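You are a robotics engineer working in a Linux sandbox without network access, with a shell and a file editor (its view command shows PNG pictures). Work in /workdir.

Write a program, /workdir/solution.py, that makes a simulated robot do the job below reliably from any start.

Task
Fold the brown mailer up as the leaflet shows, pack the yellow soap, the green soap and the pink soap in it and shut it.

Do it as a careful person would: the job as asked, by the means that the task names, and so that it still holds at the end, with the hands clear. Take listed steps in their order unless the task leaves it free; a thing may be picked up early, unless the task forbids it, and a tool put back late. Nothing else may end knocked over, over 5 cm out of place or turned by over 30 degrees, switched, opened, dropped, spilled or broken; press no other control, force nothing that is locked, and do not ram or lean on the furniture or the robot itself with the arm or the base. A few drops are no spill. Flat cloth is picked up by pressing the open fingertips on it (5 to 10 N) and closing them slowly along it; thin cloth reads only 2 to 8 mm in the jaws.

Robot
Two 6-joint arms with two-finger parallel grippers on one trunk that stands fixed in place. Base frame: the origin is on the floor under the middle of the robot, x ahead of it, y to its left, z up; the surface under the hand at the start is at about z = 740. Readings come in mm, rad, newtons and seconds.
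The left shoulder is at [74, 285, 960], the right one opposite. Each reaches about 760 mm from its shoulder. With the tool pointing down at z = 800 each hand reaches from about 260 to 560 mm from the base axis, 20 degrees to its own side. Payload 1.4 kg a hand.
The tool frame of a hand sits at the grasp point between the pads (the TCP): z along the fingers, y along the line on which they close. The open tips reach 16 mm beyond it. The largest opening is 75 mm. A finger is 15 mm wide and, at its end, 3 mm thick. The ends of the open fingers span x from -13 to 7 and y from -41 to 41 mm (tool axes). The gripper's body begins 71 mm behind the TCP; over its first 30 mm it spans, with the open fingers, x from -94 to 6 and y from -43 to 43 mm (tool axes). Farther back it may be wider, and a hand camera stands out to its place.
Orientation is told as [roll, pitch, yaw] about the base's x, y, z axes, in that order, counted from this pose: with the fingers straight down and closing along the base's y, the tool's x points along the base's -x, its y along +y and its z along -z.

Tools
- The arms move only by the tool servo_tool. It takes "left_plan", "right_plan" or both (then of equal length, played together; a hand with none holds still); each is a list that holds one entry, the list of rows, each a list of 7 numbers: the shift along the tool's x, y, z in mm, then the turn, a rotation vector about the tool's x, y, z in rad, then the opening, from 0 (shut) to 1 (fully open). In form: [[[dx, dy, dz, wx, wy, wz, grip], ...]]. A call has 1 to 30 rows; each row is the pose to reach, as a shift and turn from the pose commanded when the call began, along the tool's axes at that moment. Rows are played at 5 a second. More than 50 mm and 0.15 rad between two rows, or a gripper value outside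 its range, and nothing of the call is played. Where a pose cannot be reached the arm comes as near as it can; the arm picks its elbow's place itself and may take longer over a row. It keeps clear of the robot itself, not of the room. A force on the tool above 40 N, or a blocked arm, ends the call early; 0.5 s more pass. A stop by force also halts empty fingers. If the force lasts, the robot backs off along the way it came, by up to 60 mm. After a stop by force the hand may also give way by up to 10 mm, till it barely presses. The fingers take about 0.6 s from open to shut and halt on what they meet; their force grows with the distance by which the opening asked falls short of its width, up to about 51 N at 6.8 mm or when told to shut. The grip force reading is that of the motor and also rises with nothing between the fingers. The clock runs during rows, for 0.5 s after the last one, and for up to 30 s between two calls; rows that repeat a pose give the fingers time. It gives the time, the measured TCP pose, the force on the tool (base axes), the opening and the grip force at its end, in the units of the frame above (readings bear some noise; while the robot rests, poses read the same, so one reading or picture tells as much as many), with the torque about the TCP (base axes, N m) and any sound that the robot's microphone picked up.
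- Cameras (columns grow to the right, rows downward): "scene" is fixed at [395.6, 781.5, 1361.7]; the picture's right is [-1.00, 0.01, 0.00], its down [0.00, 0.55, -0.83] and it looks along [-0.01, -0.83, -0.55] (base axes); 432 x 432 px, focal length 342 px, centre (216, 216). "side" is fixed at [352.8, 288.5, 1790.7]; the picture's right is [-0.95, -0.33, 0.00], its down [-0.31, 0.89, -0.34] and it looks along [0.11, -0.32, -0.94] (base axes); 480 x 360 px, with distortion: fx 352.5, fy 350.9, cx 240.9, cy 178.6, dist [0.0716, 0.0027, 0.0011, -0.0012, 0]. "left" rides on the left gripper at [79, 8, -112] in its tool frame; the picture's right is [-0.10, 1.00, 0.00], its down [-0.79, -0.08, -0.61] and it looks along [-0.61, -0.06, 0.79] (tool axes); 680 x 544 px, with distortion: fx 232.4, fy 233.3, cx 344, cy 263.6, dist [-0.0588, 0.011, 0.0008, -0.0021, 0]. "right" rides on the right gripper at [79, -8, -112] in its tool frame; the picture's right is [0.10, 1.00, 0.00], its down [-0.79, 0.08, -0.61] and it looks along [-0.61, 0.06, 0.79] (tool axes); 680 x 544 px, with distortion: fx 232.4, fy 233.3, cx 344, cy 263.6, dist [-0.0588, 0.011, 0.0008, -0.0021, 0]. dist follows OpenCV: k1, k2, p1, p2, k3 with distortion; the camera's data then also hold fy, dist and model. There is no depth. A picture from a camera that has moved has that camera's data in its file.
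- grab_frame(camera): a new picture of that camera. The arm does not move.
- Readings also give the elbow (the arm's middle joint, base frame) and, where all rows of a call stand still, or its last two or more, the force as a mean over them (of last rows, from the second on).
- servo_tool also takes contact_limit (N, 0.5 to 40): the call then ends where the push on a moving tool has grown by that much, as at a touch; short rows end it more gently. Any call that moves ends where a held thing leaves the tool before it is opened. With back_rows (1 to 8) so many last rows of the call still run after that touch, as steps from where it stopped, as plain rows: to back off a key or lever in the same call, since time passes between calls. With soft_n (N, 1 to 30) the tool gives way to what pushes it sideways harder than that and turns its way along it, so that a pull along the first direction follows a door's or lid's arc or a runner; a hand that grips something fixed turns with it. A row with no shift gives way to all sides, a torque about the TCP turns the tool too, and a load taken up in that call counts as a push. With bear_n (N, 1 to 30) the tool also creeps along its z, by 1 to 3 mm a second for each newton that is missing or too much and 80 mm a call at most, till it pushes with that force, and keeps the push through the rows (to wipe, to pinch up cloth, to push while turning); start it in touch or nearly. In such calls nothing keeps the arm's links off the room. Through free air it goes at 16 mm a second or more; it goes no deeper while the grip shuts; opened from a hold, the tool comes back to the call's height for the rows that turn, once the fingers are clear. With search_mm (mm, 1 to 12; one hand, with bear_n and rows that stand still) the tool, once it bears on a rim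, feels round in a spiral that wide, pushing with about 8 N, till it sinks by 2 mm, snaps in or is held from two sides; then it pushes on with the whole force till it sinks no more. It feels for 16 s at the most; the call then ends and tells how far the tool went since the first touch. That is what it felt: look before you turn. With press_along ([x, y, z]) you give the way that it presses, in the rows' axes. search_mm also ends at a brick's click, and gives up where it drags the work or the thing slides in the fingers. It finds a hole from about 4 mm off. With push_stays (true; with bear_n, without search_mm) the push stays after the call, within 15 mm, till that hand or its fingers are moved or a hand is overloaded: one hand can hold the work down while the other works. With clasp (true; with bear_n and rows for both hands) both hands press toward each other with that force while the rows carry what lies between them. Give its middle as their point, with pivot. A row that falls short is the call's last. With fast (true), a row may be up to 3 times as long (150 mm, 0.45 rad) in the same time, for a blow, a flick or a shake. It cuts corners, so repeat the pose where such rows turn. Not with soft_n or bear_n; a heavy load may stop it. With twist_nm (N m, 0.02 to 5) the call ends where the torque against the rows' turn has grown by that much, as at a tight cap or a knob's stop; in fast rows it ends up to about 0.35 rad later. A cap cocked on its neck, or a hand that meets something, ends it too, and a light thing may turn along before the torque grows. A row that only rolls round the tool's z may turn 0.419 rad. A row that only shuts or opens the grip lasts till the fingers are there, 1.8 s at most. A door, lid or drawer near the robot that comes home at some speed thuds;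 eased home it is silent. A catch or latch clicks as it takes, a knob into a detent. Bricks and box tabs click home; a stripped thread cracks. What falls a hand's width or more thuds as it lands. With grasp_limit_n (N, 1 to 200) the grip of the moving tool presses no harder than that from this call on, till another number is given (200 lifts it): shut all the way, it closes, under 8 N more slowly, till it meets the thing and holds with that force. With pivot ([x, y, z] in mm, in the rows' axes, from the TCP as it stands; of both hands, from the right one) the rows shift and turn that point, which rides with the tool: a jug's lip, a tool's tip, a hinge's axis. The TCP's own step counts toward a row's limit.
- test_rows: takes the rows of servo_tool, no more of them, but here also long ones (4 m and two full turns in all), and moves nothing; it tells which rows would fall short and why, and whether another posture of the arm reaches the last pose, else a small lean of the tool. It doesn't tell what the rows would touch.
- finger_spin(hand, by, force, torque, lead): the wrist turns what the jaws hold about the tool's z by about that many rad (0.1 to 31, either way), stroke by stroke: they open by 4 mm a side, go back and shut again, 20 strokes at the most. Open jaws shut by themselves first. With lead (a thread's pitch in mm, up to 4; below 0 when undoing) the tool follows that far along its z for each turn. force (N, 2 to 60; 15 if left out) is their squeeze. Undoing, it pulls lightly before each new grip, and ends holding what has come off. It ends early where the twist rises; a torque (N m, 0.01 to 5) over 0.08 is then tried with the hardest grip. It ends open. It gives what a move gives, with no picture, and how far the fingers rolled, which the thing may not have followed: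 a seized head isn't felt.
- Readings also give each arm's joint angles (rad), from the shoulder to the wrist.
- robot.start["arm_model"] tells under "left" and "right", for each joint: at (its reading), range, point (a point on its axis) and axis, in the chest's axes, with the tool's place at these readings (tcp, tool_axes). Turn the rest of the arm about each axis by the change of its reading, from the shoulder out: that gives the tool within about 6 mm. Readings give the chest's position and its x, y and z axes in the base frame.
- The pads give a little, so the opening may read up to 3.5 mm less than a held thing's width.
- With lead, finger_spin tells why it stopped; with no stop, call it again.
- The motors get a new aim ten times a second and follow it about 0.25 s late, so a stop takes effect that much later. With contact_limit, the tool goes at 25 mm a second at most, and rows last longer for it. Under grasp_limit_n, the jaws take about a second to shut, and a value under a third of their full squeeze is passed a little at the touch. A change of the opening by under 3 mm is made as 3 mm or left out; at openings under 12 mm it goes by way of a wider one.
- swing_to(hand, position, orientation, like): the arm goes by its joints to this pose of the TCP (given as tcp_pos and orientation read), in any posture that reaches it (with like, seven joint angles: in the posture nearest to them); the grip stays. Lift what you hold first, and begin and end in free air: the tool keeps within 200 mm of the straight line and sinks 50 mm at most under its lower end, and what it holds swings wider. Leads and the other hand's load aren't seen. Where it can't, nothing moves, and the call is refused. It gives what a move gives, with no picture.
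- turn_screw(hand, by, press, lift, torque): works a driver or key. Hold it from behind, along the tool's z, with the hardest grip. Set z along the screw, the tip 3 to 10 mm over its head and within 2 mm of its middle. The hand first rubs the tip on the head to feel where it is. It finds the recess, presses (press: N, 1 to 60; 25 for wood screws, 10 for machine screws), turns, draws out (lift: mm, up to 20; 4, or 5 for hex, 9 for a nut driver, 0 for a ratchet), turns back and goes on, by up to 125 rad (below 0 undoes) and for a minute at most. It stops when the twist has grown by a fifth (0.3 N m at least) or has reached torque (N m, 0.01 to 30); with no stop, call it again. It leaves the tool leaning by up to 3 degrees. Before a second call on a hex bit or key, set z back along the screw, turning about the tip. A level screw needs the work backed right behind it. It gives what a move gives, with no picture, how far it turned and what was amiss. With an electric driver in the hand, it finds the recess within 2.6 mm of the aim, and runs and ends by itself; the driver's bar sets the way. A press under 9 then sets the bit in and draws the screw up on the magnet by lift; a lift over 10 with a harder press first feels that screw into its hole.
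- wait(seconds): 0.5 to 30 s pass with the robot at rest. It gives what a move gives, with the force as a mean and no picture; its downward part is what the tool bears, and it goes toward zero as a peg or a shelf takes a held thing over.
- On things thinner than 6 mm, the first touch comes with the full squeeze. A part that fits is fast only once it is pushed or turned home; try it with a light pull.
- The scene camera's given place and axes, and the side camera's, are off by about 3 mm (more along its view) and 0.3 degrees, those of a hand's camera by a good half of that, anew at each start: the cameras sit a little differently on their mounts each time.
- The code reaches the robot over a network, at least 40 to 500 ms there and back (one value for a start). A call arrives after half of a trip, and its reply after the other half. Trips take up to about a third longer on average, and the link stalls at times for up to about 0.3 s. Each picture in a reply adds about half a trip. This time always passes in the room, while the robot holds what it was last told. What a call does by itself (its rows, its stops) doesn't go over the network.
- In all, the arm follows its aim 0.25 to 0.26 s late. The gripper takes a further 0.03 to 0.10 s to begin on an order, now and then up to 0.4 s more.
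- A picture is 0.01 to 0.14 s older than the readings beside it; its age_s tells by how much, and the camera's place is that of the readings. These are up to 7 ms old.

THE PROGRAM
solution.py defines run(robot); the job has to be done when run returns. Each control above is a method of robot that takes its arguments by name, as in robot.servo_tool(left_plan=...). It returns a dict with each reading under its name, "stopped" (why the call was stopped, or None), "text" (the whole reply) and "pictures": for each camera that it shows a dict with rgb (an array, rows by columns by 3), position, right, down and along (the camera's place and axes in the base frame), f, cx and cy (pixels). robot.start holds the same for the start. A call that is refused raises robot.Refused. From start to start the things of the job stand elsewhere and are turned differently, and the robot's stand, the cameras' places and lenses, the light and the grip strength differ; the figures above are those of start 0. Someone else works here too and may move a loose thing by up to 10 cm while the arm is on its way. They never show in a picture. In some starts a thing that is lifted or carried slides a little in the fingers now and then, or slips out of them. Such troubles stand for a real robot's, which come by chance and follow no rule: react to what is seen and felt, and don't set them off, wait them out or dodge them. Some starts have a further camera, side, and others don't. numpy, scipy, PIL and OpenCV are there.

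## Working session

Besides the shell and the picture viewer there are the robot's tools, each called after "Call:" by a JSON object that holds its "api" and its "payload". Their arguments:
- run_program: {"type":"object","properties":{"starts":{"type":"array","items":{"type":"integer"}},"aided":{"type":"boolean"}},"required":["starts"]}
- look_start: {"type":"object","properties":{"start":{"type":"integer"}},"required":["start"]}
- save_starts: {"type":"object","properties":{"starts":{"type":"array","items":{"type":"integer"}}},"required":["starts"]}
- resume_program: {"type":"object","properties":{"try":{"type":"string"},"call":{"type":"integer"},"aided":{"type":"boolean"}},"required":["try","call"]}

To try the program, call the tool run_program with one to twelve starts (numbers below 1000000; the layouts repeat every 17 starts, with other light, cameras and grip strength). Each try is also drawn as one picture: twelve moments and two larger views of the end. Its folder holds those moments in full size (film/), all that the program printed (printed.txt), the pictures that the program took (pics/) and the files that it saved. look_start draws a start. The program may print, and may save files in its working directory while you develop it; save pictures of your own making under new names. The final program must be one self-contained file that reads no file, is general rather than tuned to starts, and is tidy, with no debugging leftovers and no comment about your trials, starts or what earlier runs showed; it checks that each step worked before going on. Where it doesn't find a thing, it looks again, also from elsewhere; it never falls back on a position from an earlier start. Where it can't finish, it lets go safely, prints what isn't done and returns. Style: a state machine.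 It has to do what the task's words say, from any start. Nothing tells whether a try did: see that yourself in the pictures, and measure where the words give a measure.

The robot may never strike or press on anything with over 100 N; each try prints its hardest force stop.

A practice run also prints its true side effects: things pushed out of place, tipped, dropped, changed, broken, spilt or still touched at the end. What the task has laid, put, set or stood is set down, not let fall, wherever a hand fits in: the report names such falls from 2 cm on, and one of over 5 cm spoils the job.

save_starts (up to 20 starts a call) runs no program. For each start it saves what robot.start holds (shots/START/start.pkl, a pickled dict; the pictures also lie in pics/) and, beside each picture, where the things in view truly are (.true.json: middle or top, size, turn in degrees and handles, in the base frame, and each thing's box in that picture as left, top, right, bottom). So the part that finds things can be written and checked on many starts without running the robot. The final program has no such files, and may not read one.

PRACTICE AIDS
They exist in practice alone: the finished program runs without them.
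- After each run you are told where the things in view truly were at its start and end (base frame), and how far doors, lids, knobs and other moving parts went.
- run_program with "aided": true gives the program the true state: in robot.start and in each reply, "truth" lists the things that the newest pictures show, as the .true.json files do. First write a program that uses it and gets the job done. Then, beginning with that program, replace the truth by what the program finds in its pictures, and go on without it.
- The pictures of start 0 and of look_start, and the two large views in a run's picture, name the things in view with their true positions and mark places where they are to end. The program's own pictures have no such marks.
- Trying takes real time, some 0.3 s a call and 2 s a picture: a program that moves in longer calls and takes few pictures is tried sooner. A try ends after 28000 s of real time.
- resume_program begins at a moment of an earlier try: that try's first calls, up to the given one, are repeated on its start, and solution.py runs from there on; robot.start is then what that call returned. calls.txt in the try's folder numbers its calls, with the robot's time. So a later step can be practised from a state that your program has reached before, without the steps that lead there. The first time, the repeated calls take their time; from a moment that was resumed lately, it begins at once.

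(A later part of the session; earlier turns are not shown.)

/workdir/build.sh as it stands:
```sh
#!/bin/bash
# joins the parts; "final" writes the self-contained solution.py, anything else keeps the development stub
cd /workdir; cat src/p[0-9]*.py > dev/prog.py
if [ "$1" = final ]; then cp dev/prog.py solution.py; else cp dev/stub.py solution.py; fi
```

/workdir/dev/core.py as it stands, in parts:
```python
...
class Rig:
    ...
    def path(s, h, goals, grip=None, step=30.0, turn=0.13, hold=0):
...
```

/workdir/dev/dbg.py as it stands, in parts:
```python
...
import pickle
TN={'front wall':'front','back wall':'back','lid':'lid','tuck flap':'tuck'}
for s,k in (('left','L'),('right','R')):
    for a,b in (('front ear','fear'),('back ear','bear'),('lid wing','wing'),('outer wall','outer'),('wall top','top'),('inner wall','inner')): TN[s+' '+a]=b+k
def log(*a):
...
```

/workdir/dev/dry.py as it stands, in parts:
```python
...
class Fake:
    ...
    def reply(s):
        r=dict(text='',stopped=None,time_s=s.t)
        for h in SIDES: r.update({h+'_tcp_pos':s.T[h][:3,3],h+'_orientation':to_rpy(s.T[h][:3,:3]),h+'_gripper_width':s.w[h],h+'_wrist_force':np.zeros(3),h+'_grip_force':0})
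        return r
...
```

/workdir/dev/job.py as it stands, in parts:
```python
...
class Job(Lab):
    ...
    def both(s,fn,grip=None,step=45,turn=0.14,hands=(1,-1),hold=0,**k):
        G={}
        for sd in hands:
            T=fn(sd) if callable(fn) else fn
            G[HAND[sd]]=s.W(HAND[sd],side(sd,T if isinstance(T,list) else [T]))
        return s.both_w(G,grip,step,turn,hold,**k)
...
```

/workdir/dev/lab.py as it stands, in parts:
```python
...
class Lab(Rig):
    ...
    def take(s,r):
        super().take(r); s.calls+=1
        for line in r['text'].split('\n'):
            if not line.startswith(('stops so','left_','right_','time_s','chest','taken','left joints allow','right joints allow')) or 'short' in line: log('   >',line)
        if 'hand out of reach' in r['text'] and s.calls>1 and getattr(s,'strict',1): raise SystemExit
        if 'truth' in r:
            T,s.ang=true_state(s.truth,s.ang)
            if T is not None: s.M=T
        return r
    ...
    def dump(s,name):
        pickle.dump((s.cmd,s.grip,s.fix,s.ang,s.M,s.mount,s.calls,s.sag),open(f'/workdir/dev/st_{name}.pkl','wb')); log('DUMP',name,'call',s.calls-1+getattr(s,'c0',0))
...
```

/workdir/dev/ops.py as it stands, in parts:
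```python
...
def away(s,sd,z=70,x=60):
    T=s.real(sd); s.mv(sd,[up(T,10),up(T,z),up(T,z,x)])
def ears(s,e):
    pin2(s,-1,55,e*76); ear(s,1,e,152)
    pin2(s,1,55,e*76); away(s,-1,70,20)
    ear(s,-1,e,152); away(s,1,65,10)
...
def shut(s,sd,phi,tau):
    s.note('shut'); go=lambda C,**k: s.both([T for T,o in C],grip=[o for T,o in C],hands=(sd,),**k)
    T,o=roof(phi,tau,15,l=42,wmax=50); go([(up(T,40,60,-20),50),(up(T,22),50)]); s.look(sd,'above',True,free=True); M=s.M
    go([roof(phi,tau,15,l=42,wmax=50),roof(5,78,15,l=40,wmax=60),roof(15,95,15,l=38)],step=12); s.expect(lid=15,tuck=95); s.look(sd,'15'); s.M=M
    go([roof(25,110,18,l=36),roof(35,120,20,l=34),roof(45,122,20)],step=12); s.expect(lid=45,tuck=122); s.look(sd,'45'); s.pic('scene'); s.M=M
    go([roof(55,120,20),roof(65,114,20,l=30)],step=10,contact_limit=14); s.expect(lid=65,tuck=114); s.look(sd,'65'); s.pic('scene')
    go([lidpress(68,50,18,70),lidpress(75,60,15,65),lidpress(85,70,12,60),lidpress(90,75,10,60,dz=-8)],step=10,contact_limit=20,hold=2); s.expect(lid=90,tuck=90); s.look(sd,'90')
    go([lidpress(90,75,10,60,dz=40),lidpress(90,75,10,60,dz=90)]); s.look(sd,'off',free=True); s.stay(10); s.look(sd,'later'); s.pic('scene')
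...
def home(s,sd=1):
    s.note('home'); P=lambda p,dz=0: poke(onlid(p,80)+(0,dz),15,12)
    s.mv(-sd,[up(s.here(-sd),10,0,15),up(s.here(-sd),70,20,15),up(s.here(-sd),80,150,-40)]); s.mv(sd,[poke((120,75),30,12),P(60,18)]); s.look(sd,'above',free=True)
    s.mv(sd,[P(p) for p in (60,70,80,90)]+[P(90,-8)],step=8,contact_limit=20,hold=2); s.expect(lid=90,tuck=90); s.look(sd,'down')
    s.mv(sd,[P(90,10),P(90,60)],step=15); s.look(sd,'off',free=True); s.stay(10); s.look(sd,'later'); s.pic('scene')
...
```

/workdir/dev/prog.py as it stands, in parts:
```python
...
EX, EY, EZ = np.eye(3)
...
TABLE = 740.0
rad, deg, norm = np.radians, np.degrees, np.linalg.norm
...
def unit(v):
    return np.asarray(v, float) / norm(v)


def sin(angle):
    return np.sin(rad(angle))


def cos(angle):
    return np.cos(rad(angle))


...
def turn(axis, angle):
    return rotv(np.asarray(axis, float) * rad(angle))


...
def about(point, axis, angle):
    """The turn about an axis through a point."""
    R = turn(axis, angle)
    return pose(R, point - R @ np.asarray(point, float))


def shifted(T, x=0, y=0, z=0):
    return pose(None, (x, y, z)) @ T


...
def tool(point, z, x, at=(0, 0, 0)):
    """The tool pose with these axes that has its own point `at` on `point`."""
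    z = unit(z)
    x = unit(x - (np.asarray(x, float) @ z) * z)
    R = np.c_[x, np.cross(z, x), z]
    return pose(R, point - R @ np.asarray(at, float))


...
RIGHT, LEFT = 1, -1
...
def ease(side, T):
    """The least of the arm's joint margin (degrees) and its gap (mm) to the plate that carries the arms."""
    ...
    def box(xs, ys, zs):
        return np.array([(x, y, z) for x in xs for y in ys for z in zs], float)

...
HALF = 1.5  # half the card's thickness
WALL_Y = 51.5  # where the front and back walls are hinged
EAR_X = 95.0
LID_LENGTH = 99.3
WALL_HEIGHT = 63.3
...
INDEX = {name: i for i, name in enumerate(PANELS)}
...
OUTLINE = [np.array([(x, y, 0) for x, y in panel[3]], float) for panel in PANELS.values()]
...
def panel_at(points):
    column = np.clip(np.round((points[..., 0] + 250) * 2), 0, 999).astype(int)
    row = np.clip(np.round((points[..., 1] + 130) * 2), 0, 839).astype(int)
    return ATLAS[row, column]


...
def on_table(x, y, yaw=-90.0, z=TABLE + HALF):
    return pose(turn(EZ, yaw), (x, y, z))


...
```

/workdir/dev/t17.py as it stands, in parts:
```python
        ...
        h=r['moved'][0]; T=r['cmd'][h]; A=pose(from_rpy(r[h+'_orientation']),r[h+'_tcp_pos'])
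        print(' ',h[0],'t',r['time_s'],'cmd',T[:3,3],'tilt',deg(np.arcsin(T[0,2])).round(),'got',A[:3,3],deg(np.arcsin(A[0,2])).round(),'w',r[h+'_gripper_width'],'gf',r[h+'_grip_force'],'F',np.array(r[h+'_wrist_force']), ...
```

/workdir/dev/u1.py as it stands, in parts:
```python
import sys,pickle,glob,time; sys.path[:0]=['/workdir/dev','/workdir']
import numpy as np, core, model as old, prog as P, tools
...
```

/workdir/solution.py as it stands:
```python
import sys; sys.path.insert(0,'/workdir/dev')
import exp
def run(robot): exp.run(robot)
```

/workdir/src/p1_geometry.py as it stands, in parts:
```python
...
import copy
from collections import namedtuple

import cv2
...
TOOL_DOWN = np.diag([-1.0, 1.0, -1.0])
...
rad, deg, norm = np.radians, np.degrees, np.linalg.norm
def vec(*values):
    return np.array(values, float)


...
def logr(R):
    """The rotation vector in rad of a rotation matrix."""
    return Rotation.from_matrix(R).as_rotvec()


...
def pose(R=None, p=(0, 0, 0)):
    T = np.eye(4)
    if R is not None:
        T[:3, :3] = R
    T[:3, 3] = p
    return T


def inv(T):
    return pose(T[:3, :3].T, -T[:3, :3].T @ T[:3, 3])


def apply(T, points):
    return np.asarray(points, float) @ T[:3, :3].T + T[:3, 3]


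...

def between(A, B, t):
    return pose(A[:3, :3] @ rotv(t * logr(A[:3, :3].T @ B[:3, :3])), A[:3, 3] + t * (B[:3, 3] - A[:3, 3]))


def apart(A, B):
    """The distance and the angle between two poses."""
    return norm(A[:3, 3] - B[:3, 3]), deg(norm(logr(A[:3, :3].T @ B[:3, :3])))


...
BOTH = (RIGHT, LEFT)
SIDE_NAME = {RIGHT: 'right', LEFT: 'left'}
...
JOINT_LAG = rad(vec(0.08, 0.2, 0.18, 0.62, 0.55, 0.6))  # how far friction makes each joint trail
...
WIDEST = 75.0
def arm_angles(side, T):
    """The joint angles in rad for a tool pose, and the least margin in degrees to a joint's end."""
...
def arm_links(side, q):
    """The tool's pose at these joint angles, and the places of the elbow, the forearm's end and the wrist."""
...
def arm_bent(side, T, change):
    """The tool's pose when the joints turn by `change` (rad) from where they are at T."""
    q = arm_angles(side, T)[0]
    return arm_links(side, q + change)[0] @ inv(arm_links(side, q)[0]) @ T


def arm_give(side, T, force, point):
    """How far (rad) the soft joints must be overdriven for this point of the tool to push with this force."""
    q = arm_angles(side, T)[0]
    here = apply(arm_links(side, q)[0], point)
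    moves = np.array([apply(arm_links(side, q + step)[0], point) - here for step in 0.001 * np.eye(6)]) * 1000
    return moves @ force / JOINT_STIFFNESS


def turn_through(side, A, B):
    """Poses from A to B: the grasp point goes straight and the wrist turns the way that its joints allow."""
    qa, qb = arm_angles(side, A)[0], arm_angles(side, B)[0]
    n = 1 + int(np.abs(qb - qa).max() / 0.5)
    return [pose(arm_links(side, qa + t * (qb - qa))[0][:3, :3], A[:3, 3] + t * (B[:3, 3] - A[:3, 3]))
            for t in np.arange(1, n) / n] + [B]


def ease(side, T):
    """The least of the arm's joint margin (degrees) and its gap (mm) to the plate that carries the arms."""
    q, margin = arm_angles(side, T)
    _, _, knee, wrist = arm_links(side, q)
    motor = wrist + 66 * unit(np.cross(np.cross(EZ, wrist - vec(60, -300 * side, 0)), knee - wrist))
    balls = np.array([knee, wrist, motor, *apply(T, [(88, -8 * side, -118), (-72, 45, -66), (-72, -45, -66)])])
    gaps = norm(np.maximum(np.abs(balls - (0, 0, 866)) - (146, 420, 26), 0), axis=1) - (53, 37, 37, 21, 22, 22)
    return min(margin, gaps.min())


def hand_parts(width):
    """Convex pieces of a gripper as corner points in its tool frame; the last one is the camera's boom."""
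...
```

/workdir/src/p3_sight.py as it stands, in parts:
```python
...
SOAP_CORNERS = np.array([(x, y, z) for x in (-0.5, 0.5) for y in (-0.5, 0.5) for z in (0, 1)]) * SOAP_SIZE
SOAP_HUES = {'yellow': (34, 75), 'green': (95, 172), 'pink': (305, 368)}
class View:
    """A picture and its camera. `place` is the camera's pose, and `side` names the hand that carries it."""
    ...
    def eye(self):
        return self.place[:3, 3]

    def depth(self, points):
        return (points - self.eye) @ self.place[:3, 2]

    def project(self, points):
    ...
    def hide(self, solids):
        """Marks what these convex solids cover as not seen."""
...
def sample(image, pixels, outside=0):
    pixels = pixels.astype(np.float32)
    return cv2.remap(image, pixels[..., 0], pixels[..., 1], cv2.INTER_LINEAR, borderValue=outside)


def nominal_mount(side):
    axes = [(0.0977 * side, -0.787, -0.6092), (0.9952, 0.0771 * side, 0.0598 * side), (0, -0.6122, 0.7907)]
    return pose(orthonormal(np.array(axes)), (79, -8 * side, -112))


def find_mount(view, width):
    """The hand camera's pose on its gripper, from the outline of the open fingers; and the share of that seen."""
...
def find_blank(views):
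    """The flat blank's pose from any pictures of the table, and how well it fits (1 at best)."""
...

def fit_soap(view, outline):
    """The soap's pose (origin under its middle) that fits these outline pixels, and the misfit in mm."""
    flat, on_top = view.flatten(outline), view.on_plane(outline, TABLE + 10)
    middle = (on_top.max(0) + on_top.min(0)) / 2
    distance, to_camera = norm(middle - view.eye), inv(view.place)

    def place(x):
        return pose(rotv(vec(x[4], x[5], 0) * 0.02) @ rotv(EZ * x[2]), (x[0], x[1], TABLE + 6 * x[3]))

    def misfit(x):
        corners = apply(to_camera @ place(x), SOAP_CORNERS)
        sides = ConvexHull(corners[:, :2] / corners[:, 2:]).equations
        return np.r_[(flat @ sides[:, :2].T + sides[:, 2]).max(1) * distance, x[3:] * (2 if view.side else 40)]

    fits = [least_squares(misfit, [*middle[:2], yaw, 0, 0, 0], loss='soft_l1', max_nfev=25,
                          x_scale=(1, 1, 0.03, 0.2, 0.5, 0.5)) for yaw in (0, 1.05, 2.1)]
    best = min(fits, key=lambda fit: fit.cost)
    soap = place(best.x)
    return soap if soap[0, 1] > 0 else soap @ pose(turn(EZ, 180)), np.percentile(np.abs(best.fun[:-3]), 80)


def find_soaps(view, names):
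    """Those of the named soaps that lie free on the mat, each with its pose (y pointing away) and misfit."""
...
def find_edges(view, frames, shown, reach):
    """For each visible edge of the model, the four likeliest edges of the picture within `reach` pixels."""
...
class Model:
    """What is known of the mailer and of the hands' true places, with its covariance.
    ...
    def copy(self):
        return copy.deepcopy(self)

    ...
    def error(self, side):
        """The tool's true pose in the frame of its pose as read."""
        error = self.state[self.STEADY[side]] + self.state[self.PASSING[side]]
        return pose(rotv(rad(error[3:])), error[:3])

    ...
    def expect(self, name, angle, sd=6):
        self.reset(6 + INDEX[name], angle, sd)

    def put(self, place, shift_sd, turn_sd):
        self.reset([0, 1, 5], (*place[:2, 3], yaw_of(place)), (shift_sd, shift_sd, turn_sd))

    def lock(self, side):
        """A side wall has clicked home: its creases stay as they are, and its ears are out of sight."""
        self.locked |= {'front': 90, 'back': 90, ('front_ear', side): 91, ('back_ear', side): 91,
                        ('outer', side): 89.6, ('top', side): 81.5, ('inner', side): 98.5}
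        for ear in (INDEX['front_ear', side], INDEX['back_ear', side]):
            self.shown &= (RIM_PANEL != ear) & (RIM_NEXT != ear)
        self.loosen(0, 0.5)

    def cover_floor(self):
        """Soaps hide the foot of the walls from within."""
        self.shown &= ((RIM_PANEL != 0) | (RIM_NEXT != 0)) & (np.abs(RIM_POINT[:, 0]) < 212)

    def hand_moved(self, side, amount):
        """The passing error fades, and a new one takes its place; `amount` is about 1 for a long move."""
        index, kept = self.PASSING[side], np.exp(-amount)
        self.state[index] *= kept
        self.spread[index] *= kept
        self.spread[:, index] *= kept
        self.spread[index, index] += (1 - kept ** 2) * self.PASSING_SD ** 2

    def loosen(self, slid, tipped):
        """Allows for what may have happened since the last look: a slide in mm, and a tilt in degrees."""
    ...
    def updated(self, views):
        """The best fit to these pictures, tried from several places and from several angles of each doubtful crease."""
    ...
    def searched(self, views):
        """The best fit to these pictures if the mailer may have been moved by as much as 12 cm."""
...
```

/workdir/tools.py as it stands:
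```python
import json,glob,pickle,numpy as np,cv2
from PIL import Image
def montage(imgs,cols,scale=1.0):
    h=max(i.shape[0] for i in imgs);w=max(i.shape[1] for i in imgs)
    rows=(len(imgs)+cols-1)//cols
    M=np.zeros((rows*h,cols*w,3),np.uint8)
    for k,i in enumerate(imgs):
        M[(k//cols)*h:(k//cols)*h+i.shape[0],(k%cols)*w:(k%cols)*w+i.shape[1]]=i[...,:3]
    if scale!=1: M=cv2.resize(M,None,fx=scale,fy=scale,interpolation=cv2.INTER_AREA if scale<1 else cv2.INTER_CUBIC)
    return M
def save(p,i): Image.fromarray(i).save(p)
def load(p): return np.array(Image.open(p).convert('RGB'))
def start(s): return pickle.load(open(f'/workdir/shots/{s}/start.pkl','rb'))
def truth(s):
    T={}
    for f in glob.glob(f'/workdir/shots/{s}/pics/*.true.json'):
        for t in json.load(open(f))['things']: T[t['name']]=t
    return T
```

```bash
cd /workdir; cat > src/p4_motion.py <<'EOF'
# ------------------------------------------------------------------------------------------ motion

class Trouble(Exception):
    """A step did not go as planned."""


def cut_up(starts, paths, step, angle):
    """The hands' paths of (pose, opening) in rows of at most this step and angle, keeping pace with each other."""
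    rows, last = {side: [] for side in paths}, dict(starts)
    for i in range(max(map(len, paths.values()))):
        goals = {side: path[min(i, len(path) - 1)] for side, path in paths.items()}
        spans = [np.divide(apart(last[side][0], T), (step, angle)) for side, (T, _) in goals.items()]
        count = max(1, int(np.ceil(np.max(spans) - 1e-6)))
        for side, (T, grip) in goals.items():
            start, old_grip = last[side]
            rows[side] += [(on_the_way(side, start, T, t), old_grip + t * (grip - old_grip))
                           for t in np.arange(1, count + 1) / count]
        last = goals
    return rows


class Arms:
    """Moves the arms through poses as they are read, ahead of the friction in their joints."""

    def __init__(self, robot):
        self.robot, self.reply, self.heard = robot, robot.start, ''
        self.goal = {side: self.reading(side) for side in BOTH}
        self.sent = dict(self.goal)  # the goal with the allowance for friction
        self.grip = {side: min(self.width(side), WIDEST) for side in BOTH}
        self.lag = {side: np.zeros(6) for side in BOTH}
        self.adrift = set(BOTH)  # hands whose commanded pose is only roughly known

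    def reading(self, side):
        name = SIDE_NAME[side]
        R = Rotation.from_euler('xyz', self.reply[name + '_orientation']).as_matrix()
        return pose(R @ TOOL_DOWN, self.reply[name + '_tcp_pos'])

    def width(self, side):
        return self.reply[SIDE_NAME[side] + '_gripper_width']

    def call(self, name, **arguments):
        self.reply = getattr(self.robot, name)(**arguments)
        self.heard += self.reply['text']

    def wait(self, seconds):
        self.call('wait', seconds=seconds)

    def swing(self, side, T):
        """Goes to a pose by the joints, which also makes the commanded pose known again."""
        self.call('swing_to', hand=SIDE_NAME[side], position=T[:3, 3].tolist(),
                  orientation=Rotation.from_matrix(T[:3, :3] @ TOOL_DOWN).as_euler('xyz').tolist(),
                  like=np.insert(arm_angles(side, T)[0], 2, 0).tolist())
        self.goal[side] = self.sent[side] = self.reading(side) if self.reply['stopped'] else T
        if not self.reply['stopped']:
            self.adrift.discard(side)

    def settle(self, side):
        """Takes stock of a hand that rests in free air."""
        self.goal[side] = self.reading(side)
        if side in self.adrift:
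            self.sent[side] = arm_bent(side, self.goal[side], self.lag[side])
        self.lag[side] = arm_angles(side, self.sent[side])[0] - arm_angles(side, self.goal[side])[0]

    def ahead(self, side, rows):
        """The rows with each joint commanded ahead by as much as it will trail."""
        last = arm_angles(side, self.goal[side])[0]
        for T, grip in rows:
            q = arm_angles(side, T)[0]
            self.lag[side] += (np.sign(q - last) * JOINT_LAG - self.lag[side]) * np.minimum(1, np.abs(q - last) / rad(0.15))
            last = q
            yield arm_bent(side, T, self.lag[side]), grip

    def follow(self, paths, step, **options):
        """Plays each hand's path of (pose, opening). Returns why it ended early, or None."""
        rows = cut_up({side: (self.goal[side], self.grip[side]) for side in paths}, paths, step, min(7.5, step / 2.2))
        rows = {side: list(self.ahead(side, rows[side])) for side in paths}
        rows = cut_up({side: (self.sent[side], self.grip[side]) for side in paths}, rows, 49, 8.4)
        for first in range(0, max(map(len, rows.values())), 30):
            plans = {}
            for side in paths:
                part = [(inv(self.sent[side]) @ T, grip) for T, grip in rows[side][first:first + 30]]
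                plans[SIDE_NAME[side] + '_plan'] = [[np.r_[T[:3, 3], logr(T[:3, :3]), np.clip(grip / WIDEST, 0, 1)].tolist()
                                                     for T, grip in part]]
                self.sent[side], self.grip[side] = rows[side][:first + 30][-1]
            self.call('servo_tool', **plans, **options)
            ended = self.reply['stopped'] or ('out of reach' if 'hand out of reach' in self.reply['text'] else None)
            if ended:
                for side in paths:
                    self.goal[side] = self.sent[side] = self.reading(side)
                    self.adrift.add(side)
                return ended
        self.goal |= {side: path[-1][0] for side, path in paths.items()}
        return None


TIP = vec(1.5, 0, 18)  # the end of the shut fingers, in the tool's frame
Way = namedtuple('Way', 'pose grip force point place', defaults=(None, None, TIP, None))
Way.__doc__ = """A pose for the right hand in the mailer's frame (or in that of `place`); the left hand mirrors it.

On the way there the opening goes to `grip`, and the tool's `point` comes to push with `force`.
"""


def mirrored(side, T):
    return np.diag([side, 1, 1, 1]) @ T @ np.diag([1, side, 1, 1])


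def each(sides):
    return sides if isinstance(sides, tuple) else (sides,)


class Hands:
    """Moves the hands in the mailer's frame, and keeps the model up to date from their cameras."""

    def __init__(self, robot):
        self.robot, self.arms = robot, Arms(robot)
        self.model = Model(on_table(*HOME))
        self.mount = {side: nominal_mount(side) for side in BOTH}
        self.meant = dict(self.arms.goal)  # the goals without what is added for pushing
        self.load = {}

    def true_pose(self, side):
        return self.arms.reading(side) @ self.model.error(side)

    def real(self, side):
        """Where the hand is, as a pose for a Way."""
        return mirrored(side, inv(self.model.place) @ self.true_pose(side))

    def held(self, side):
        """Where the hand was last sent, as a pose for a Way."""
        return mirrored(side, inv(self.model.place) @ self.meant[side] @ self.model.error(side))

    def for_arm(self, side, way):
        """A Way's pose as the arm will read it, without and with what is added for pushing."""
        place = self.model.place if way.place is None else way.place
        T = place @ mirrored(side, way.pose) @ inv(self.model.error(side))
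        if way.force is None:
            return T, T
        force = place[:3, :3] @ (way.force * vec(side, 1, 1))
        return T, arm_bent(side, T, arm_give(side, T, force, way.point * vec(1, side, 1)))

    def move(self, sides, *ways, grip=None, step=45, hold=0, may_stop=False, **options):
        """Takes one hand or both through Ways or plain poses, or through what a function gives for each side.

        The opening goes to `grip` at once, rows are at most `step` mm long, and the last one is played
        `hold` more times. An early end raises Trouble, or with `may_stop` is returned.
        """
        paths, meant = {}, {}
        for side in each(sides):
            opening = self.arms.grip[side] = self.arms.grip[side] if grip is None else grip
            paths[side] = []
            for way in ways[0](side) if callable(ways[0]) else ways:
                way = way if isinstance(way, Way) else Way(way)
                opening = opening if way.grip is None else min(way.grip, WIDEST)
                meant[side], goal = self.for_arm(side, way)
                paths[side].append((goal, opening))
            paths[side] += paths[side][-1:] * hold
        ended = self.arms.follow(paths, step, **options)
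        for side in paths:
            self.model.hand_moved(side, 0.04 + np.dot(apart(self.meant[side], meant[side]), (1 / 400, 1 / 60)))
            self.meant[side] = self.arms.goal[side] if ended else meant[side]
        if ended and not may_stop:
            raise Trouble(ended)
        return ended

    def jaws(self, sides, grip, **options):
        """Changes the opening where the hands are."""
        for side in each(sides):
            self.arms.grip[side] = grip
        self.arms.follow({side: [(self.arms.goal[side], grip)] for side in each(sides)}, 45, **options)

    def let_go(self, sides, grip=30, distance=50):
        self.jaws(sides, grip)
        self.move(sides, lambda side: [backed(self.real(side), distance)])

    def view_of(self, picture, side=None):
        """A picture as a View in which the grippers, and a soap in them, are marked."""
        view = View(picture, side)
        if side:
            view.reading, view.mount = self.arms.reading(side), self.mount[side]
            self.model.aim(view)
        for hand in BOTH:
            parts = hand_parts(self.arms.width(hand))[:-1 if hand == side else None] + self.load.get(hand, [])
            view.hide([apply(self.true_pose(hand), part) for part in parts])
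        return view

    def picture(self, camera):
        return self.robot.grab_frame(camera=camera)['pictures'][camera]

    def snap(self, side):
        return self.view_of(self.picture(SIDE_NAME[side]), side)

    def look(self, sides, slid=3, tipped=0.5, free=True):
        """Fits the model to new pictures; `slid` and `tipped` tell how far the mailer may have moved."""
        for side in each(sides) if free else ():
            self.arms.settle(side)
            self.meant[side] = self.arms.goal[side]
        views = [self.snap(side) for side in each(sides)]
        self.model.loosen(slid, tipped)
        best = self.model.updated(views)
        if best.agreement < 0.45:
            moved = self.model.searched(views)
            best = moved if moved.score > best.score + 30 else best
        if best.agreement < 0.2:
            raise Trouble('the mailer is not as expected')
        self.model = best
        return views


EOF
python3 - <<'EOF'
s=open('/workdir/src/p1_geometry.py').read()
a=s.index('def turn_through'); b=s.index('def ease')
s=s[:a]+'''def on_the_way(side, A, B, t):
    """A pose between A and B: the grasp point goes straight, and a wide turn goes the way that the joints allow."""
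    T = between(A, B, t)
    if t < 1 and apart(A, B)[1] > 40:
        qa, qb = arm_angles(side, A)[0], arm_angles(side, B)[0]
        T[:3, :3] = arm_links(side, qa + t * (qb - qa))[0][:3, :3]
    return T


'''+s[b:]
s=s.replace('''def between(A''','''def backed(T, distance):
    """A tool pose drawn back along its fingers."""
    return T @ pose(None, (0, 0, -distance))


def between(A''')
s=s.replace("from collections import namedtuple\n","from collections import Counter, namedtuple\nfrom enum import Enum\n")
open('/workdir/src/p1_geometry.py','w').write(s)
EOF
grep -h -B1 -A1 "stopped\|heard\|left the tool" runs/06[2-9]_start0/log.txt runs/07[0-8]_start0/log.txt | grep '>' | cut -c1-260 | sort | uniq -c | sort -rn | head -12; grep -h "^v\|heard" runs/062_start0/log.txt | cut -c1-230 | sed 's/front=.*tuck=[-0-9]*//' | head -24
python3 - <<'EOF'
import sys; sys.path.insert(0,'/workdir')
import tools
for s in range(17):
    T=tools.truth(s); m=T['brown mailer']
    print(s,[round(x) for x in m['centre'][:2]],round(m['yaw']),*[(k[0],*[round(x) for x in T[k]['centre'][:2]],round(T[k]['yaw'])) for k in ('yellow soap','green soap','pink soap') if k in T],*[(k[:7],*[round(x) for x in v['centre'][:2]]) for k,v in T.items() if 'leaf' in k and 'centre' in v])
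EOF
```

```text
      2    > heard: click
      1    > stopped in row 6 (right hand): the force on the tool passed its limit at 42 N (the readings are from after the stop); the commanded pose is now the measured one
      1    > stopped in row 5 (right hand): the force on the tool passed its limit at 44 N (the readings are from after the stop); the commanded pose is now the measured one
      1    > stopped in row 4 (right hand): the force on the tool passed its limit at 56 N (the readings are from after the stop); the commanded pose is now the measured one
      1    > stopped in row 4 (right hand): the force on the tool passed its limit at 43 N (the readings are from after the stop); the commanded pose is now the measured one
      1    > stopped in row 4 (left hand): the force on the tool passed its limit at 44 N (the readings are from after the stop); the commanded pose is now the measured one
      1    > stopped in row 3 (right hand): the force on the tool passed its limit at 49 N (the readings are from after the stop); the commanded pose is now the measured one
      1    > stopped in row 3 (right hand): the force on the tool changed by as much as was asked; the commanded pose now lies on the row's line, as far along as the tool got
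      1    > stopped in row 2 (left hand): the force on the tool changed by as much as was asked; the commanded pose now lies on the row's line, as far along as the tool got
      1    > stopped in row 19 (right hand): the held thing left the tool; the commanded pose is now the measured one
      1    > stopped in row 1 (right hand): the held thing left the tool; the commanded pose is now the measured one
      1    > stopped in row 1 (right hand): the force on the tool passed its limit at 46 N (the readings are from after the stop); the commanded pose is now the measured one
   > heard: click
v00 clicked r [97.2 -6.5  7.4] F [ 2.  -4.3 14.5] w9 hit0.57 d 0.6 box(414,0,741,-88) front=88 back=91 fearL=95 bearL=92 outerL=1 fearR=90 outerR=90 topR=81 innerR=99
v01 holds r [97.4 -6.4  7.5] F [-0.3 -2.1  1.2] w8 hit0.56 d 1.5 box(414,0,742,-88) front=88 back=91 fearL=95 bearL=92 outerL=1 fearR=90 outerR=90 topR=81 innerR=99
v02 let go l [ 86.3 -17.1  70.1] F [ 1.9  2.2 -1.6] w34 hit0.68 d 5.3 sag [-2.7  5.3  0.2] box(414,0,742,-88) front=88 back=90 fearL=95 bearL=91 outerL=1 fearR=90 outerR=90 topR=81 innerR=99
v03 beside l [254.4 -15.9  42.5] F [-0.8 -0.4  1. ] w0 hit0.51 d 4.7 sag [ 5.5 -1.6 -1.3] box(414,0,742,-88) front=88 back=90 lid=-2 outerL=1 fearR=90 bearR=90 outerR=90 topR=81 innerR=99
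v06 down r [97.7 -5.5  5.2] F [ 2.4 -1.9  2.5] w8 hit0.29 d 4.3 box(411,5,747,-87) tilt=3 front=88 back=90 bearL=91 outerL=15 topL=8 innerL=8 fearR=90 outerR=90 topR=81 innerR=99
v07 under l [198.8   0.7   4.5] F [-1.2 -0.8  1.2] w0 hit0.38 d 9.4 box(411,5,746,-87) tilt=3 front=88 back=90 fearL=95 bearL=91 outerL=15 topL=9 innerL=8 fearR=90 outerR=90 topR=81 innerR=99
v08 60 l [166.4  -2.4  84.6] F [-1.8 -0.2 -2.7] w60 hit0.32 d 3.2 sag [1.1 0.6 1.7] box(410,4,745,-87) tilt=2 front=88 fearL=95 outerL=68 topL=6 innerL=5 fearR=90 bearR=90 outerR=90 topR=81 innerR=99
v09 80 l [115.   -5.9  92.6] F [-4.  -2.5  0.9] w67 hit0.46 d 5.8 box(410,3,744,-87) tilt=1 fearL=95 bearL=91 outerL=90 topL=17 innerL=13 fearR=90 bearR=90 outerR=90 topR=81 innerR=99
v10 flat l [84.3 -5.8 64.3] F [-2.3 -0.6  3.3] w60 hit0.46 d 4.2 sag [ 1.4 -2.5  0.6] box(410,1,742,-87) tilt=1 front=88 fearL=95 bearL=91 outerL=90 topL=66 innerL=12 fearR=89 bearR=89 outerR=90 topR=81 innerR=100
v11 half l [77.1 -2.3 37.6] F [-3.6 -1.7  4.5] w46 hit0.38 d 3.9 box(411,-2,742,-87) tilt=1 front=88 fearL=95 bearL=91 outerL=90 topL=99 innerL=22 fearR=90 bearR=90 outerR=90 topR=81 innerR=99
v12 down l [85.6 -4.8 23.7] F [-3.7 -0.8  2.7] w31 hit0.44 d 3.7 box(411,-3,742,-87) front=88 back=89 fearL=94 bearL=91 wingL=-1 outerL=90 topL=99 innerL=55 fearR=90 outerR=90 topR=81 innerR=99
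v13 nearly l [93.1 -3.2 24.7] F [-3.6 -1.2  2.4] w15 hit0.49 d 1.4 box(411,-4,741,-87) front=88 back=89 fearL=93 bearL=91 wingL=-1 outerL=90 topL=72 innerL=99 fearR=90 outerR=90 topR=81 innerR=99
v14 squeezed l [95.3 -2.6 19.8] F [-1.6 -1.9 11.2] w13 hit0.53 d 1.2 box(411,-4,741,-87) front=88 back=89 fearL=90 bearL=89 wingL=-1 outerL=90 topL=71 innerL=104 fearR=90 outerR=90 topR=81 innerR=99
v15 clicked l [94.2 -1.6 10.3] F [-1.4 -1.5 10.6] w13 hit0.47 d 1.4 box(411,-4,741,-87) front=88 back=89 fearL=90 bearL=90 wingL=-1 outerL=90 topL=70 innerL=106 fearR=90 outerR=90 topR=81 innerR=99
v16 holds l [96.1 -2.4 10.6] F [3.7 4.4 0.5] w8 hit0.43 d 2.3 box(411,-4,742,-87) front=88 back=88 fearL=90 bearL=90 wingL=-1 outerL=90 topL=69 innerL=111 fearR=90 outerR=90 topR=81 innerR=99
0 [371, -9] -105 ('y', 337, 270, -115) ('g', 333, -352, -125) ('p', 510, -338, -106)
1 [419, 148] -117 ('y', 396, 376, -61) ('g', 367, -260, -99) ('p', 479, -274, -76)
2 [351, 33] -31 ('y', 360, 331, -57) ('g', 288, -320, -102) ('p', 408, -302, -82)
3 [288, -18] -116 ('y', 309, 285, -110) ('g', 285, -373, -63) ('p', 374, -386, -96)
4 [277, -58] -83 ('y', 287, 269, -57) ('g', 298, -376, -102) ('p', 384, -331, -85)
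5 [263, -22] -121 ('y', 278, 307, -88) ('g', 280, -385, -86) ('p', 427, -366, -97)
6 [323, 9] -113 ('y', 280, 376, -111) ('g', 330, -333, -97) ('p', 418, -302, -96)
7 [463, 63] -137 ('y', 442, 397, -126) ('g', 432, -247, -78) ('p', 572, -284, -69)
8 [333, 6] -102 ('y', 281, 279, -118) ('g', 352, -381, -89) ('p', 444, -380, -90)
9 [350, 106] -87 ('y', 371, 388, -77) ('g', 365, -268, -56) ('p', 486, -237, -101)
10 [354, 63] -87 ('y', 370, 353, -60) ('g', 343, -305, -105) ('p', 484, -317, -124)
11 [416, 53] -83 ('y', 408, 406, -82) ('g', 389, -246, -68) ('p', 575, -272, -53)
12 [425, 59] -103 ('y', 376, 366, -65) ('g', 355, -225, -97) ('p', 457, -294, -70)
13 [349, -48] -104 ('y', 343, 339, -55) ('g', 291, -331, -73) ('p', 447, -318, -84)
14 [309, 85] -119 ('y', 285, 348, -89) ('g', 315, -334, -58) ('p', 459, -285, -89)
15 [445, 104] -92 ('y', 416, 378, -80) ('g', 445, -236, -109) ('p', 555, -274, -88)
16 [359, -43] -123 ('y', 337, 229, -89) ('g', 363, -437, -65) ('p', 514, -383, -60)
```

```bash
cd /workdir; cat > src/p5_poses.py <<'EOF'
# ------------------------------------------------------------------------------------------- poses
# All are for the right hand, in the mailer's frame: x is outward, y away from the robot, z up.

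HOME = 405.0, 0.0  # where both arms reach all round the mailer
FLOOR_EDGE = vec(98.3, 0, -HALF)
BACK_CREASE = vec(0, WALL_Y, 0)


def from_front(point, inward=0, away=0, at=TIP):
    """Fingers down and closing along x, the camera on the robot's side; the tips lean inward and away."""
    R = turn(EY, inward) @ turn(EX, away)
    return tool(vec(*point), R @ -EZ, R @ -EY, at)


def from_side(point, inward=0, away=0, at=TIP):
    """Fingers down and closing along y, the camera on the outer side; the tips lean inward and away."""
    R = turn(EX, away) @ turn(EY, inward)
    return tool(vec(*point), R @ -EZ, R @ EX, at)


READY = from_front((135, -25, 170), 25, 8)


def at_back_ear(out, z, lean, push=0, lift=0):
    """The outer fingertip at a back ear, `out` from the middle, pushing outward and upward."""
    pad = vec(1.5, -15, 18)
    return Way(from_front((out, 76, z), lean, at=pad), 30, vec(push, 0, lift), pad)


def at_front_wall(out, z, lean, push=0, lift=0):
    """The same at the front wall."""
    pad = vec(5.5, 15, 17.5)
    return Way(from_side((48, -out, z), 20, lean, pad), 30, vec(0, -push, lift), pad)


def on_back_ear(angle, away, out, along):
    """A grip on a standing back ear while the back wall is at this angle."""
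    return from_front(apply(about(BACK_CREASE, EX, angle), (EAR_X, WALL_Y + along, out)), 0, away)


def on_front_wall(angle, clear=0):
    reach = 36 + clear
    return from_side((76 + clear * sin(15), -WALL_Y - reach * cos(angle), reach * sin(angle)), 15, 90 - angle)


def at_front_ear(angle, force=0, z=38):
    """The shut fingers' side against the outer face of a standing front ear."""
    along, inward = vec(cos(angle), sin(angle), 0), vec(-sin(angle), cos(angle), 0)
    corner = vec(-5.5, np.interp(angle, (60, 110), (14, -5.3)), 0)
    return Way(from_front(vec(EAR_X, -WALL_Y, z) + 33 * along - HALF * inward - corner), force=force * inward)


def roller(spot, inward=0, away=28, grip=0, y=-8):
    """The inner fingertip at (x, z), where it rolls a side wall."""
    return Way(from_front((spot[0], y, spot[1]), inward, away, (1.5, grip / 2, 17)), grip)


def under_strip(outer, top, inner, along):
    """The place (x, z) on the outer face of the inner wall when a side strip's creases have these angles."""
    a, b, c = np.cumsum((outer, top, inner))
    return vec(98.3 + 63 * cos(a) + 6.8 * cos(b) + along * cos(c) + 2.5 * sin(c),
               63 * sin(a) + 6.8 * sin(b) + along * sin(c) - 2.5 * cos(c))


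def on_soap(away, z=0, y=0):
    """A grip across a soap, in the soap's frame."""
    return from_front((0, y - 13 * away / 27, 2 + z), 0, away, (6.5, 0, 16.5))


def lid_frame(lid):
    """Axes on the lid's crease: z along the lid, y out of its printed face."""
    return pose(turn(EX, lid), (0, WALL_Y, WALL_HEIGHT))


def tuck_frame(lid, tuck):
    return lid_frame(lid) @ pose(turn(EX, tuck), (0, 0, LID_LENGTH))


def on_wing(wing, lid=0):
    return lid_frame(lid) @ pose(turn(EZ, -wing), (86.5, 0, 0)) @ from_side((27, 0, 58), 48)


def on_tuck(lid, tuck):
    return tuck_frame(lid, tuck) @ from_side((50, 0, 26), 45)


def across(a, b, z, at):
    """The Way that has one fingertip at a and the other at b, with the fingers about along z."""
    y = unit(b - a)
    z = unit(z - (z @ y) * y)
    return Way(tool((a + b) / 2, z, np.cross(y, z), at), norm(b - a))


def round_wing(lid, tuck, x, out, along, clear):
    """The outer fingertip beside a wing, the inner one `clear` above the tuck."""
    outer, inner = apply(lid_frame(lid), (x, -out, along)), apply(tuck_frame(lid, tuck), (x - 33, HALF + clear, 17))
    return across(outer, inner, vec(-0.6, sin(0.6 * lid + 5), -cos(0.6 * lid + 5)), (2, 0, 16.5))


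def on_lid(lid, along, x=0, clear=0):
    return apply(lid_frame(lid), (x, HALF + clear, along))


def poke(point, inward, away):
    """The shut fingertips at a point."""
    return Way(from_side(point, inward, away, (4, 0, 17.5)), 0)


def fork(y, z, away, grip=50):
    """The front fingertip at (y, z), where it draws the tuck in while the other one rests on the lid."""
    return Way(from_side((4, y, z), 25, away, (5, grip / 2, 16.5)), grip)


EOF
cat > src/p6_job.py <<'EOF'
# ----------------------------------------------------------------------------------------- the job

class State(Enum):
    """The states; each value names the method that carries it out."""
    FIND = 'find'
    MOVE_SOAP = 'move_soap'
    CENTRE = 'centre'
    BACK_EAR = 'fold_back_ear'
    BACK_WALL = 'raise_back_wall'
    PRY_FRONT = 'pry_front_wall'
    FRONT_WALL = 'raise_front_wall'
    FRONT_EAR = 'fold_front_ear'
    SIDE_WALL = 'roll_side_wall'
    PACK = 'pack'
    CREASE_WINGS = 'crease_wings'
    CREASE_TUCK = 'crease_tuck'
    WINGS_IN = 'put_wings_in'
    TUCK_IN = 'put_tuck_in'
    PRESS_HOME = 'press_home'
    DONE = 'done'


class Job(Hands):
    """The state machine. Every state begins and ends with both hands clear above the mailer."""

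    TRIES = 4
    SOAP_LEAN = 27  # the lean of a grip that keeps the hand clear of the upright lid

    def __init__(self, robot):
        super().__init__(robot)
        self.found = False
        self.home = self.first_home = None
        self.soaps = {}  # the poses of those on the mat
        self.packed = {}  # the slot of each in the mailer: RIGHT, 0 or LEFT
        self.tries = Counter()

    def run(self):
        while True:
            state, *subject = step = self.decide()
            if state is State.DONE:
                print('The mailer is folded, packed and shut.')
                return
            self.tries[step] += 1
            if self.tries[step] > self.TRIES:
                print('Not done: stuck at', state.value.replace('_', ' '), *subject)
                return
            self.carry_out(state, subject)

    def carry_out(self, state, subject):
        self.arms.heard = ''
        try:
            getattr(self, state.value)(*subject)
            self.survey()
        except (Trouble, self.robot.Refused) as trouble:
            print(f'{state.value}: {trouble}')
            self.recover()

    def decide(self):
        """The next state and its subject, from what the model shows."""
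        angle, walls = self.model.angle, [side for side in BOTH if ('outer', side) not in self.model.locked]
        if not self.found:
            return State.FIND,
        for name, soap in self.soaps.items():
            if walls and self.in_the_way(soap) and self.tries[State.MOVE_SOAP, name] < 2:
                return State.MOVE_SOAP, name
        if len(walls) == 2:
            flat = angle('back') < 25
            if self.off(self.first_home if flat else self.home) and self.tries[State.CENTRE, flat] < self.TRIES:
                return State.CENTRE, flat
            for side in BOTH:
                if flat and angle(('back_ear', side)) < 82:
                    return State.BACK_EAR, side
            if flat:
                return State.BACK_WALL,
            if angle('front') < 72:
                return (State.PRY_FRONT,) if angle('front') < 13 else (State.FRONT_WALL,)
        for side in walls:
            if angle(('front_ear', side)) < 82:
                return State.FRONT_EAR, side
        if walls:
            return State.SIDE_WALL, walls[0]
        for name in SOAP_HUES:
            if name not in self.packed:
                return State.PACK, name
        if angle('lid') < 25:
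            if min(angle(('wing', side)) for side in BOTH) < 45:
                return State.CREASE_WINGS,
            return (State.CREASE_TUCK,) if angle('tuck') < 45 else (State.WINGS_IN,)
        if angle('lid') + angle('tuck') < 150:
            return State.TUCK_IN,
        return (State.PRESS_HOME,) if angle('lid') < 86 else (State.DONE,)

    # ---- looking round

    def survey(self):
        """Takes the hands to where they wait, and looks with both."""
        self.move(BOTH, READY, grip=WIDEST, grasp_limit_n=200)
        for side in sorted(self.arms.adrift):
            self.arms.swing(side, self.arms.goal[side])
        return self.look(BOTH, slid=6)

    def recover(self):
        """Lets go, draws the hands out and up, and looks at every crease afresh."""
        self.jaws(BOTH, 40, grasp_limit_n=200)
        self.move(BOTH, lambda side: [backed(self.real(side), 45), shifted(backed(self.real(side), 60), z=40)],
                  step=20, may_stop=True)
        for name in INDEX.keys() - self.model.locked.keys() - {'floor'}:
            self.model.expect(name, self.model.angle(name), 25)
        self.survey()

    def fixed_views(self):
        return [self.view_of(self.picture(camera)) for camera in self.robot.start['pictures'] if camera not in SIDE_NAME.values()]

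    def find(self):
        """Finds the blank and the soaps, and chooses where to work."""
        for side in BOTH:
            self.arms.swing(side, self.for_arm(side, Way(shifted(READY, 30, z=30), place=on_table(*HOME)))[0])
        self.jaws(BOTH, WIDEST)
        views = []
        for side in BOTH:
            picture = self.picture(SIDE_NAME[side])
            mount, seen = find_mount(View(picture, side), self.arms.width(side))
            self.mount[side] = mount if seen > 0.4 else self.mount[side]
            views.append(self.view_of(picture, side))
        fixed = self.fixed_views()
        place, fit = max(find_blank(fixed), find_blank(views), key=lambda found: found[1])
        if fit < 0.3:
            raise Trouble('the blank is not seen')
        self.model = Model(place)
        views = self.look(BOTH) + fixed
        self.note_soaps(views)
        self.choose_home(views)
        self.found = True

    def note_soaps(self, views):
        """Notes where the soaps on the mat are; later views count before earlier ones."""
        for view in views:
            for name, (soap, _) in find_soaps(view, SOAP_HUES.keys() - self.packed.keys()).items():
                self.soaps[name] = soap

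    def choose_home(self, views):
        """Where the mailer is worked on: midway between the soaps, and short of what stands behind the flat blank."""
        ys = [soap[1, 3] for soap in self.soaps.values()]
        y = np.clip((min([y for y in ys if y > 0], default=300) + max([y for y in ys if y < 0], default=-300)) / 2, -25, 25)
        far = max(apply(self.model.place, outline)[:, 0].max() for outline in OUTLINE)
        while far < 660 and on_mat(views, patch(far + 20, y, 0, 100)) > 0.85:
            far += 10
        self.home, self.first_home = on_table(HOME[0], y), on_table(np.clip(far - 273, 300, 375), y)

    def off(self, home):
        distance, angle = apart(self.model.place, home)
        return distance > 22 or angle > 7

    # ---- placing the mailer

    def centre(self, flat):
        """Slides the mailer to its place under two fingertips."""
        start, goal = self.model.place, self.first_home if flat else self.home
        spots = np.array([(x, y, 0) for x in range(-210, 211, 10) for y in range(-100, 200, 10)], float)
        spots = spots[(panel_at(spots[:, None] + 16 * np.vstack([np.eye(3), -np.eye(3)])) != 255).all(1)]
        if any(self.model.angle(name) > 8 for name in INDEX):
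            spots = spots[(np.abs(spots[:, 0]) > 145) & (np.abs(spots[:, 1]) < 25)]

        def finger(side, share, z, force=0):
            wanted = (385, -100 * side, TABLE)
            spot = min(spots, key=lambda p: sum(norm(apply(T, p) - wanted) ** 2 for T in (start, goal)))
            return Way(from_front((0, 0, z), 8), force=-force * EZ, place=on_table(*apply(between(start, goal, share), spot)[:2]))

        self.move(BOTH, lambda side: [finger(side, 0, 100), finger(side, 0, 22)], grip=0)
        self.look(BOTH)
        if apart(self.model.place, start)[0] > 12:
            return
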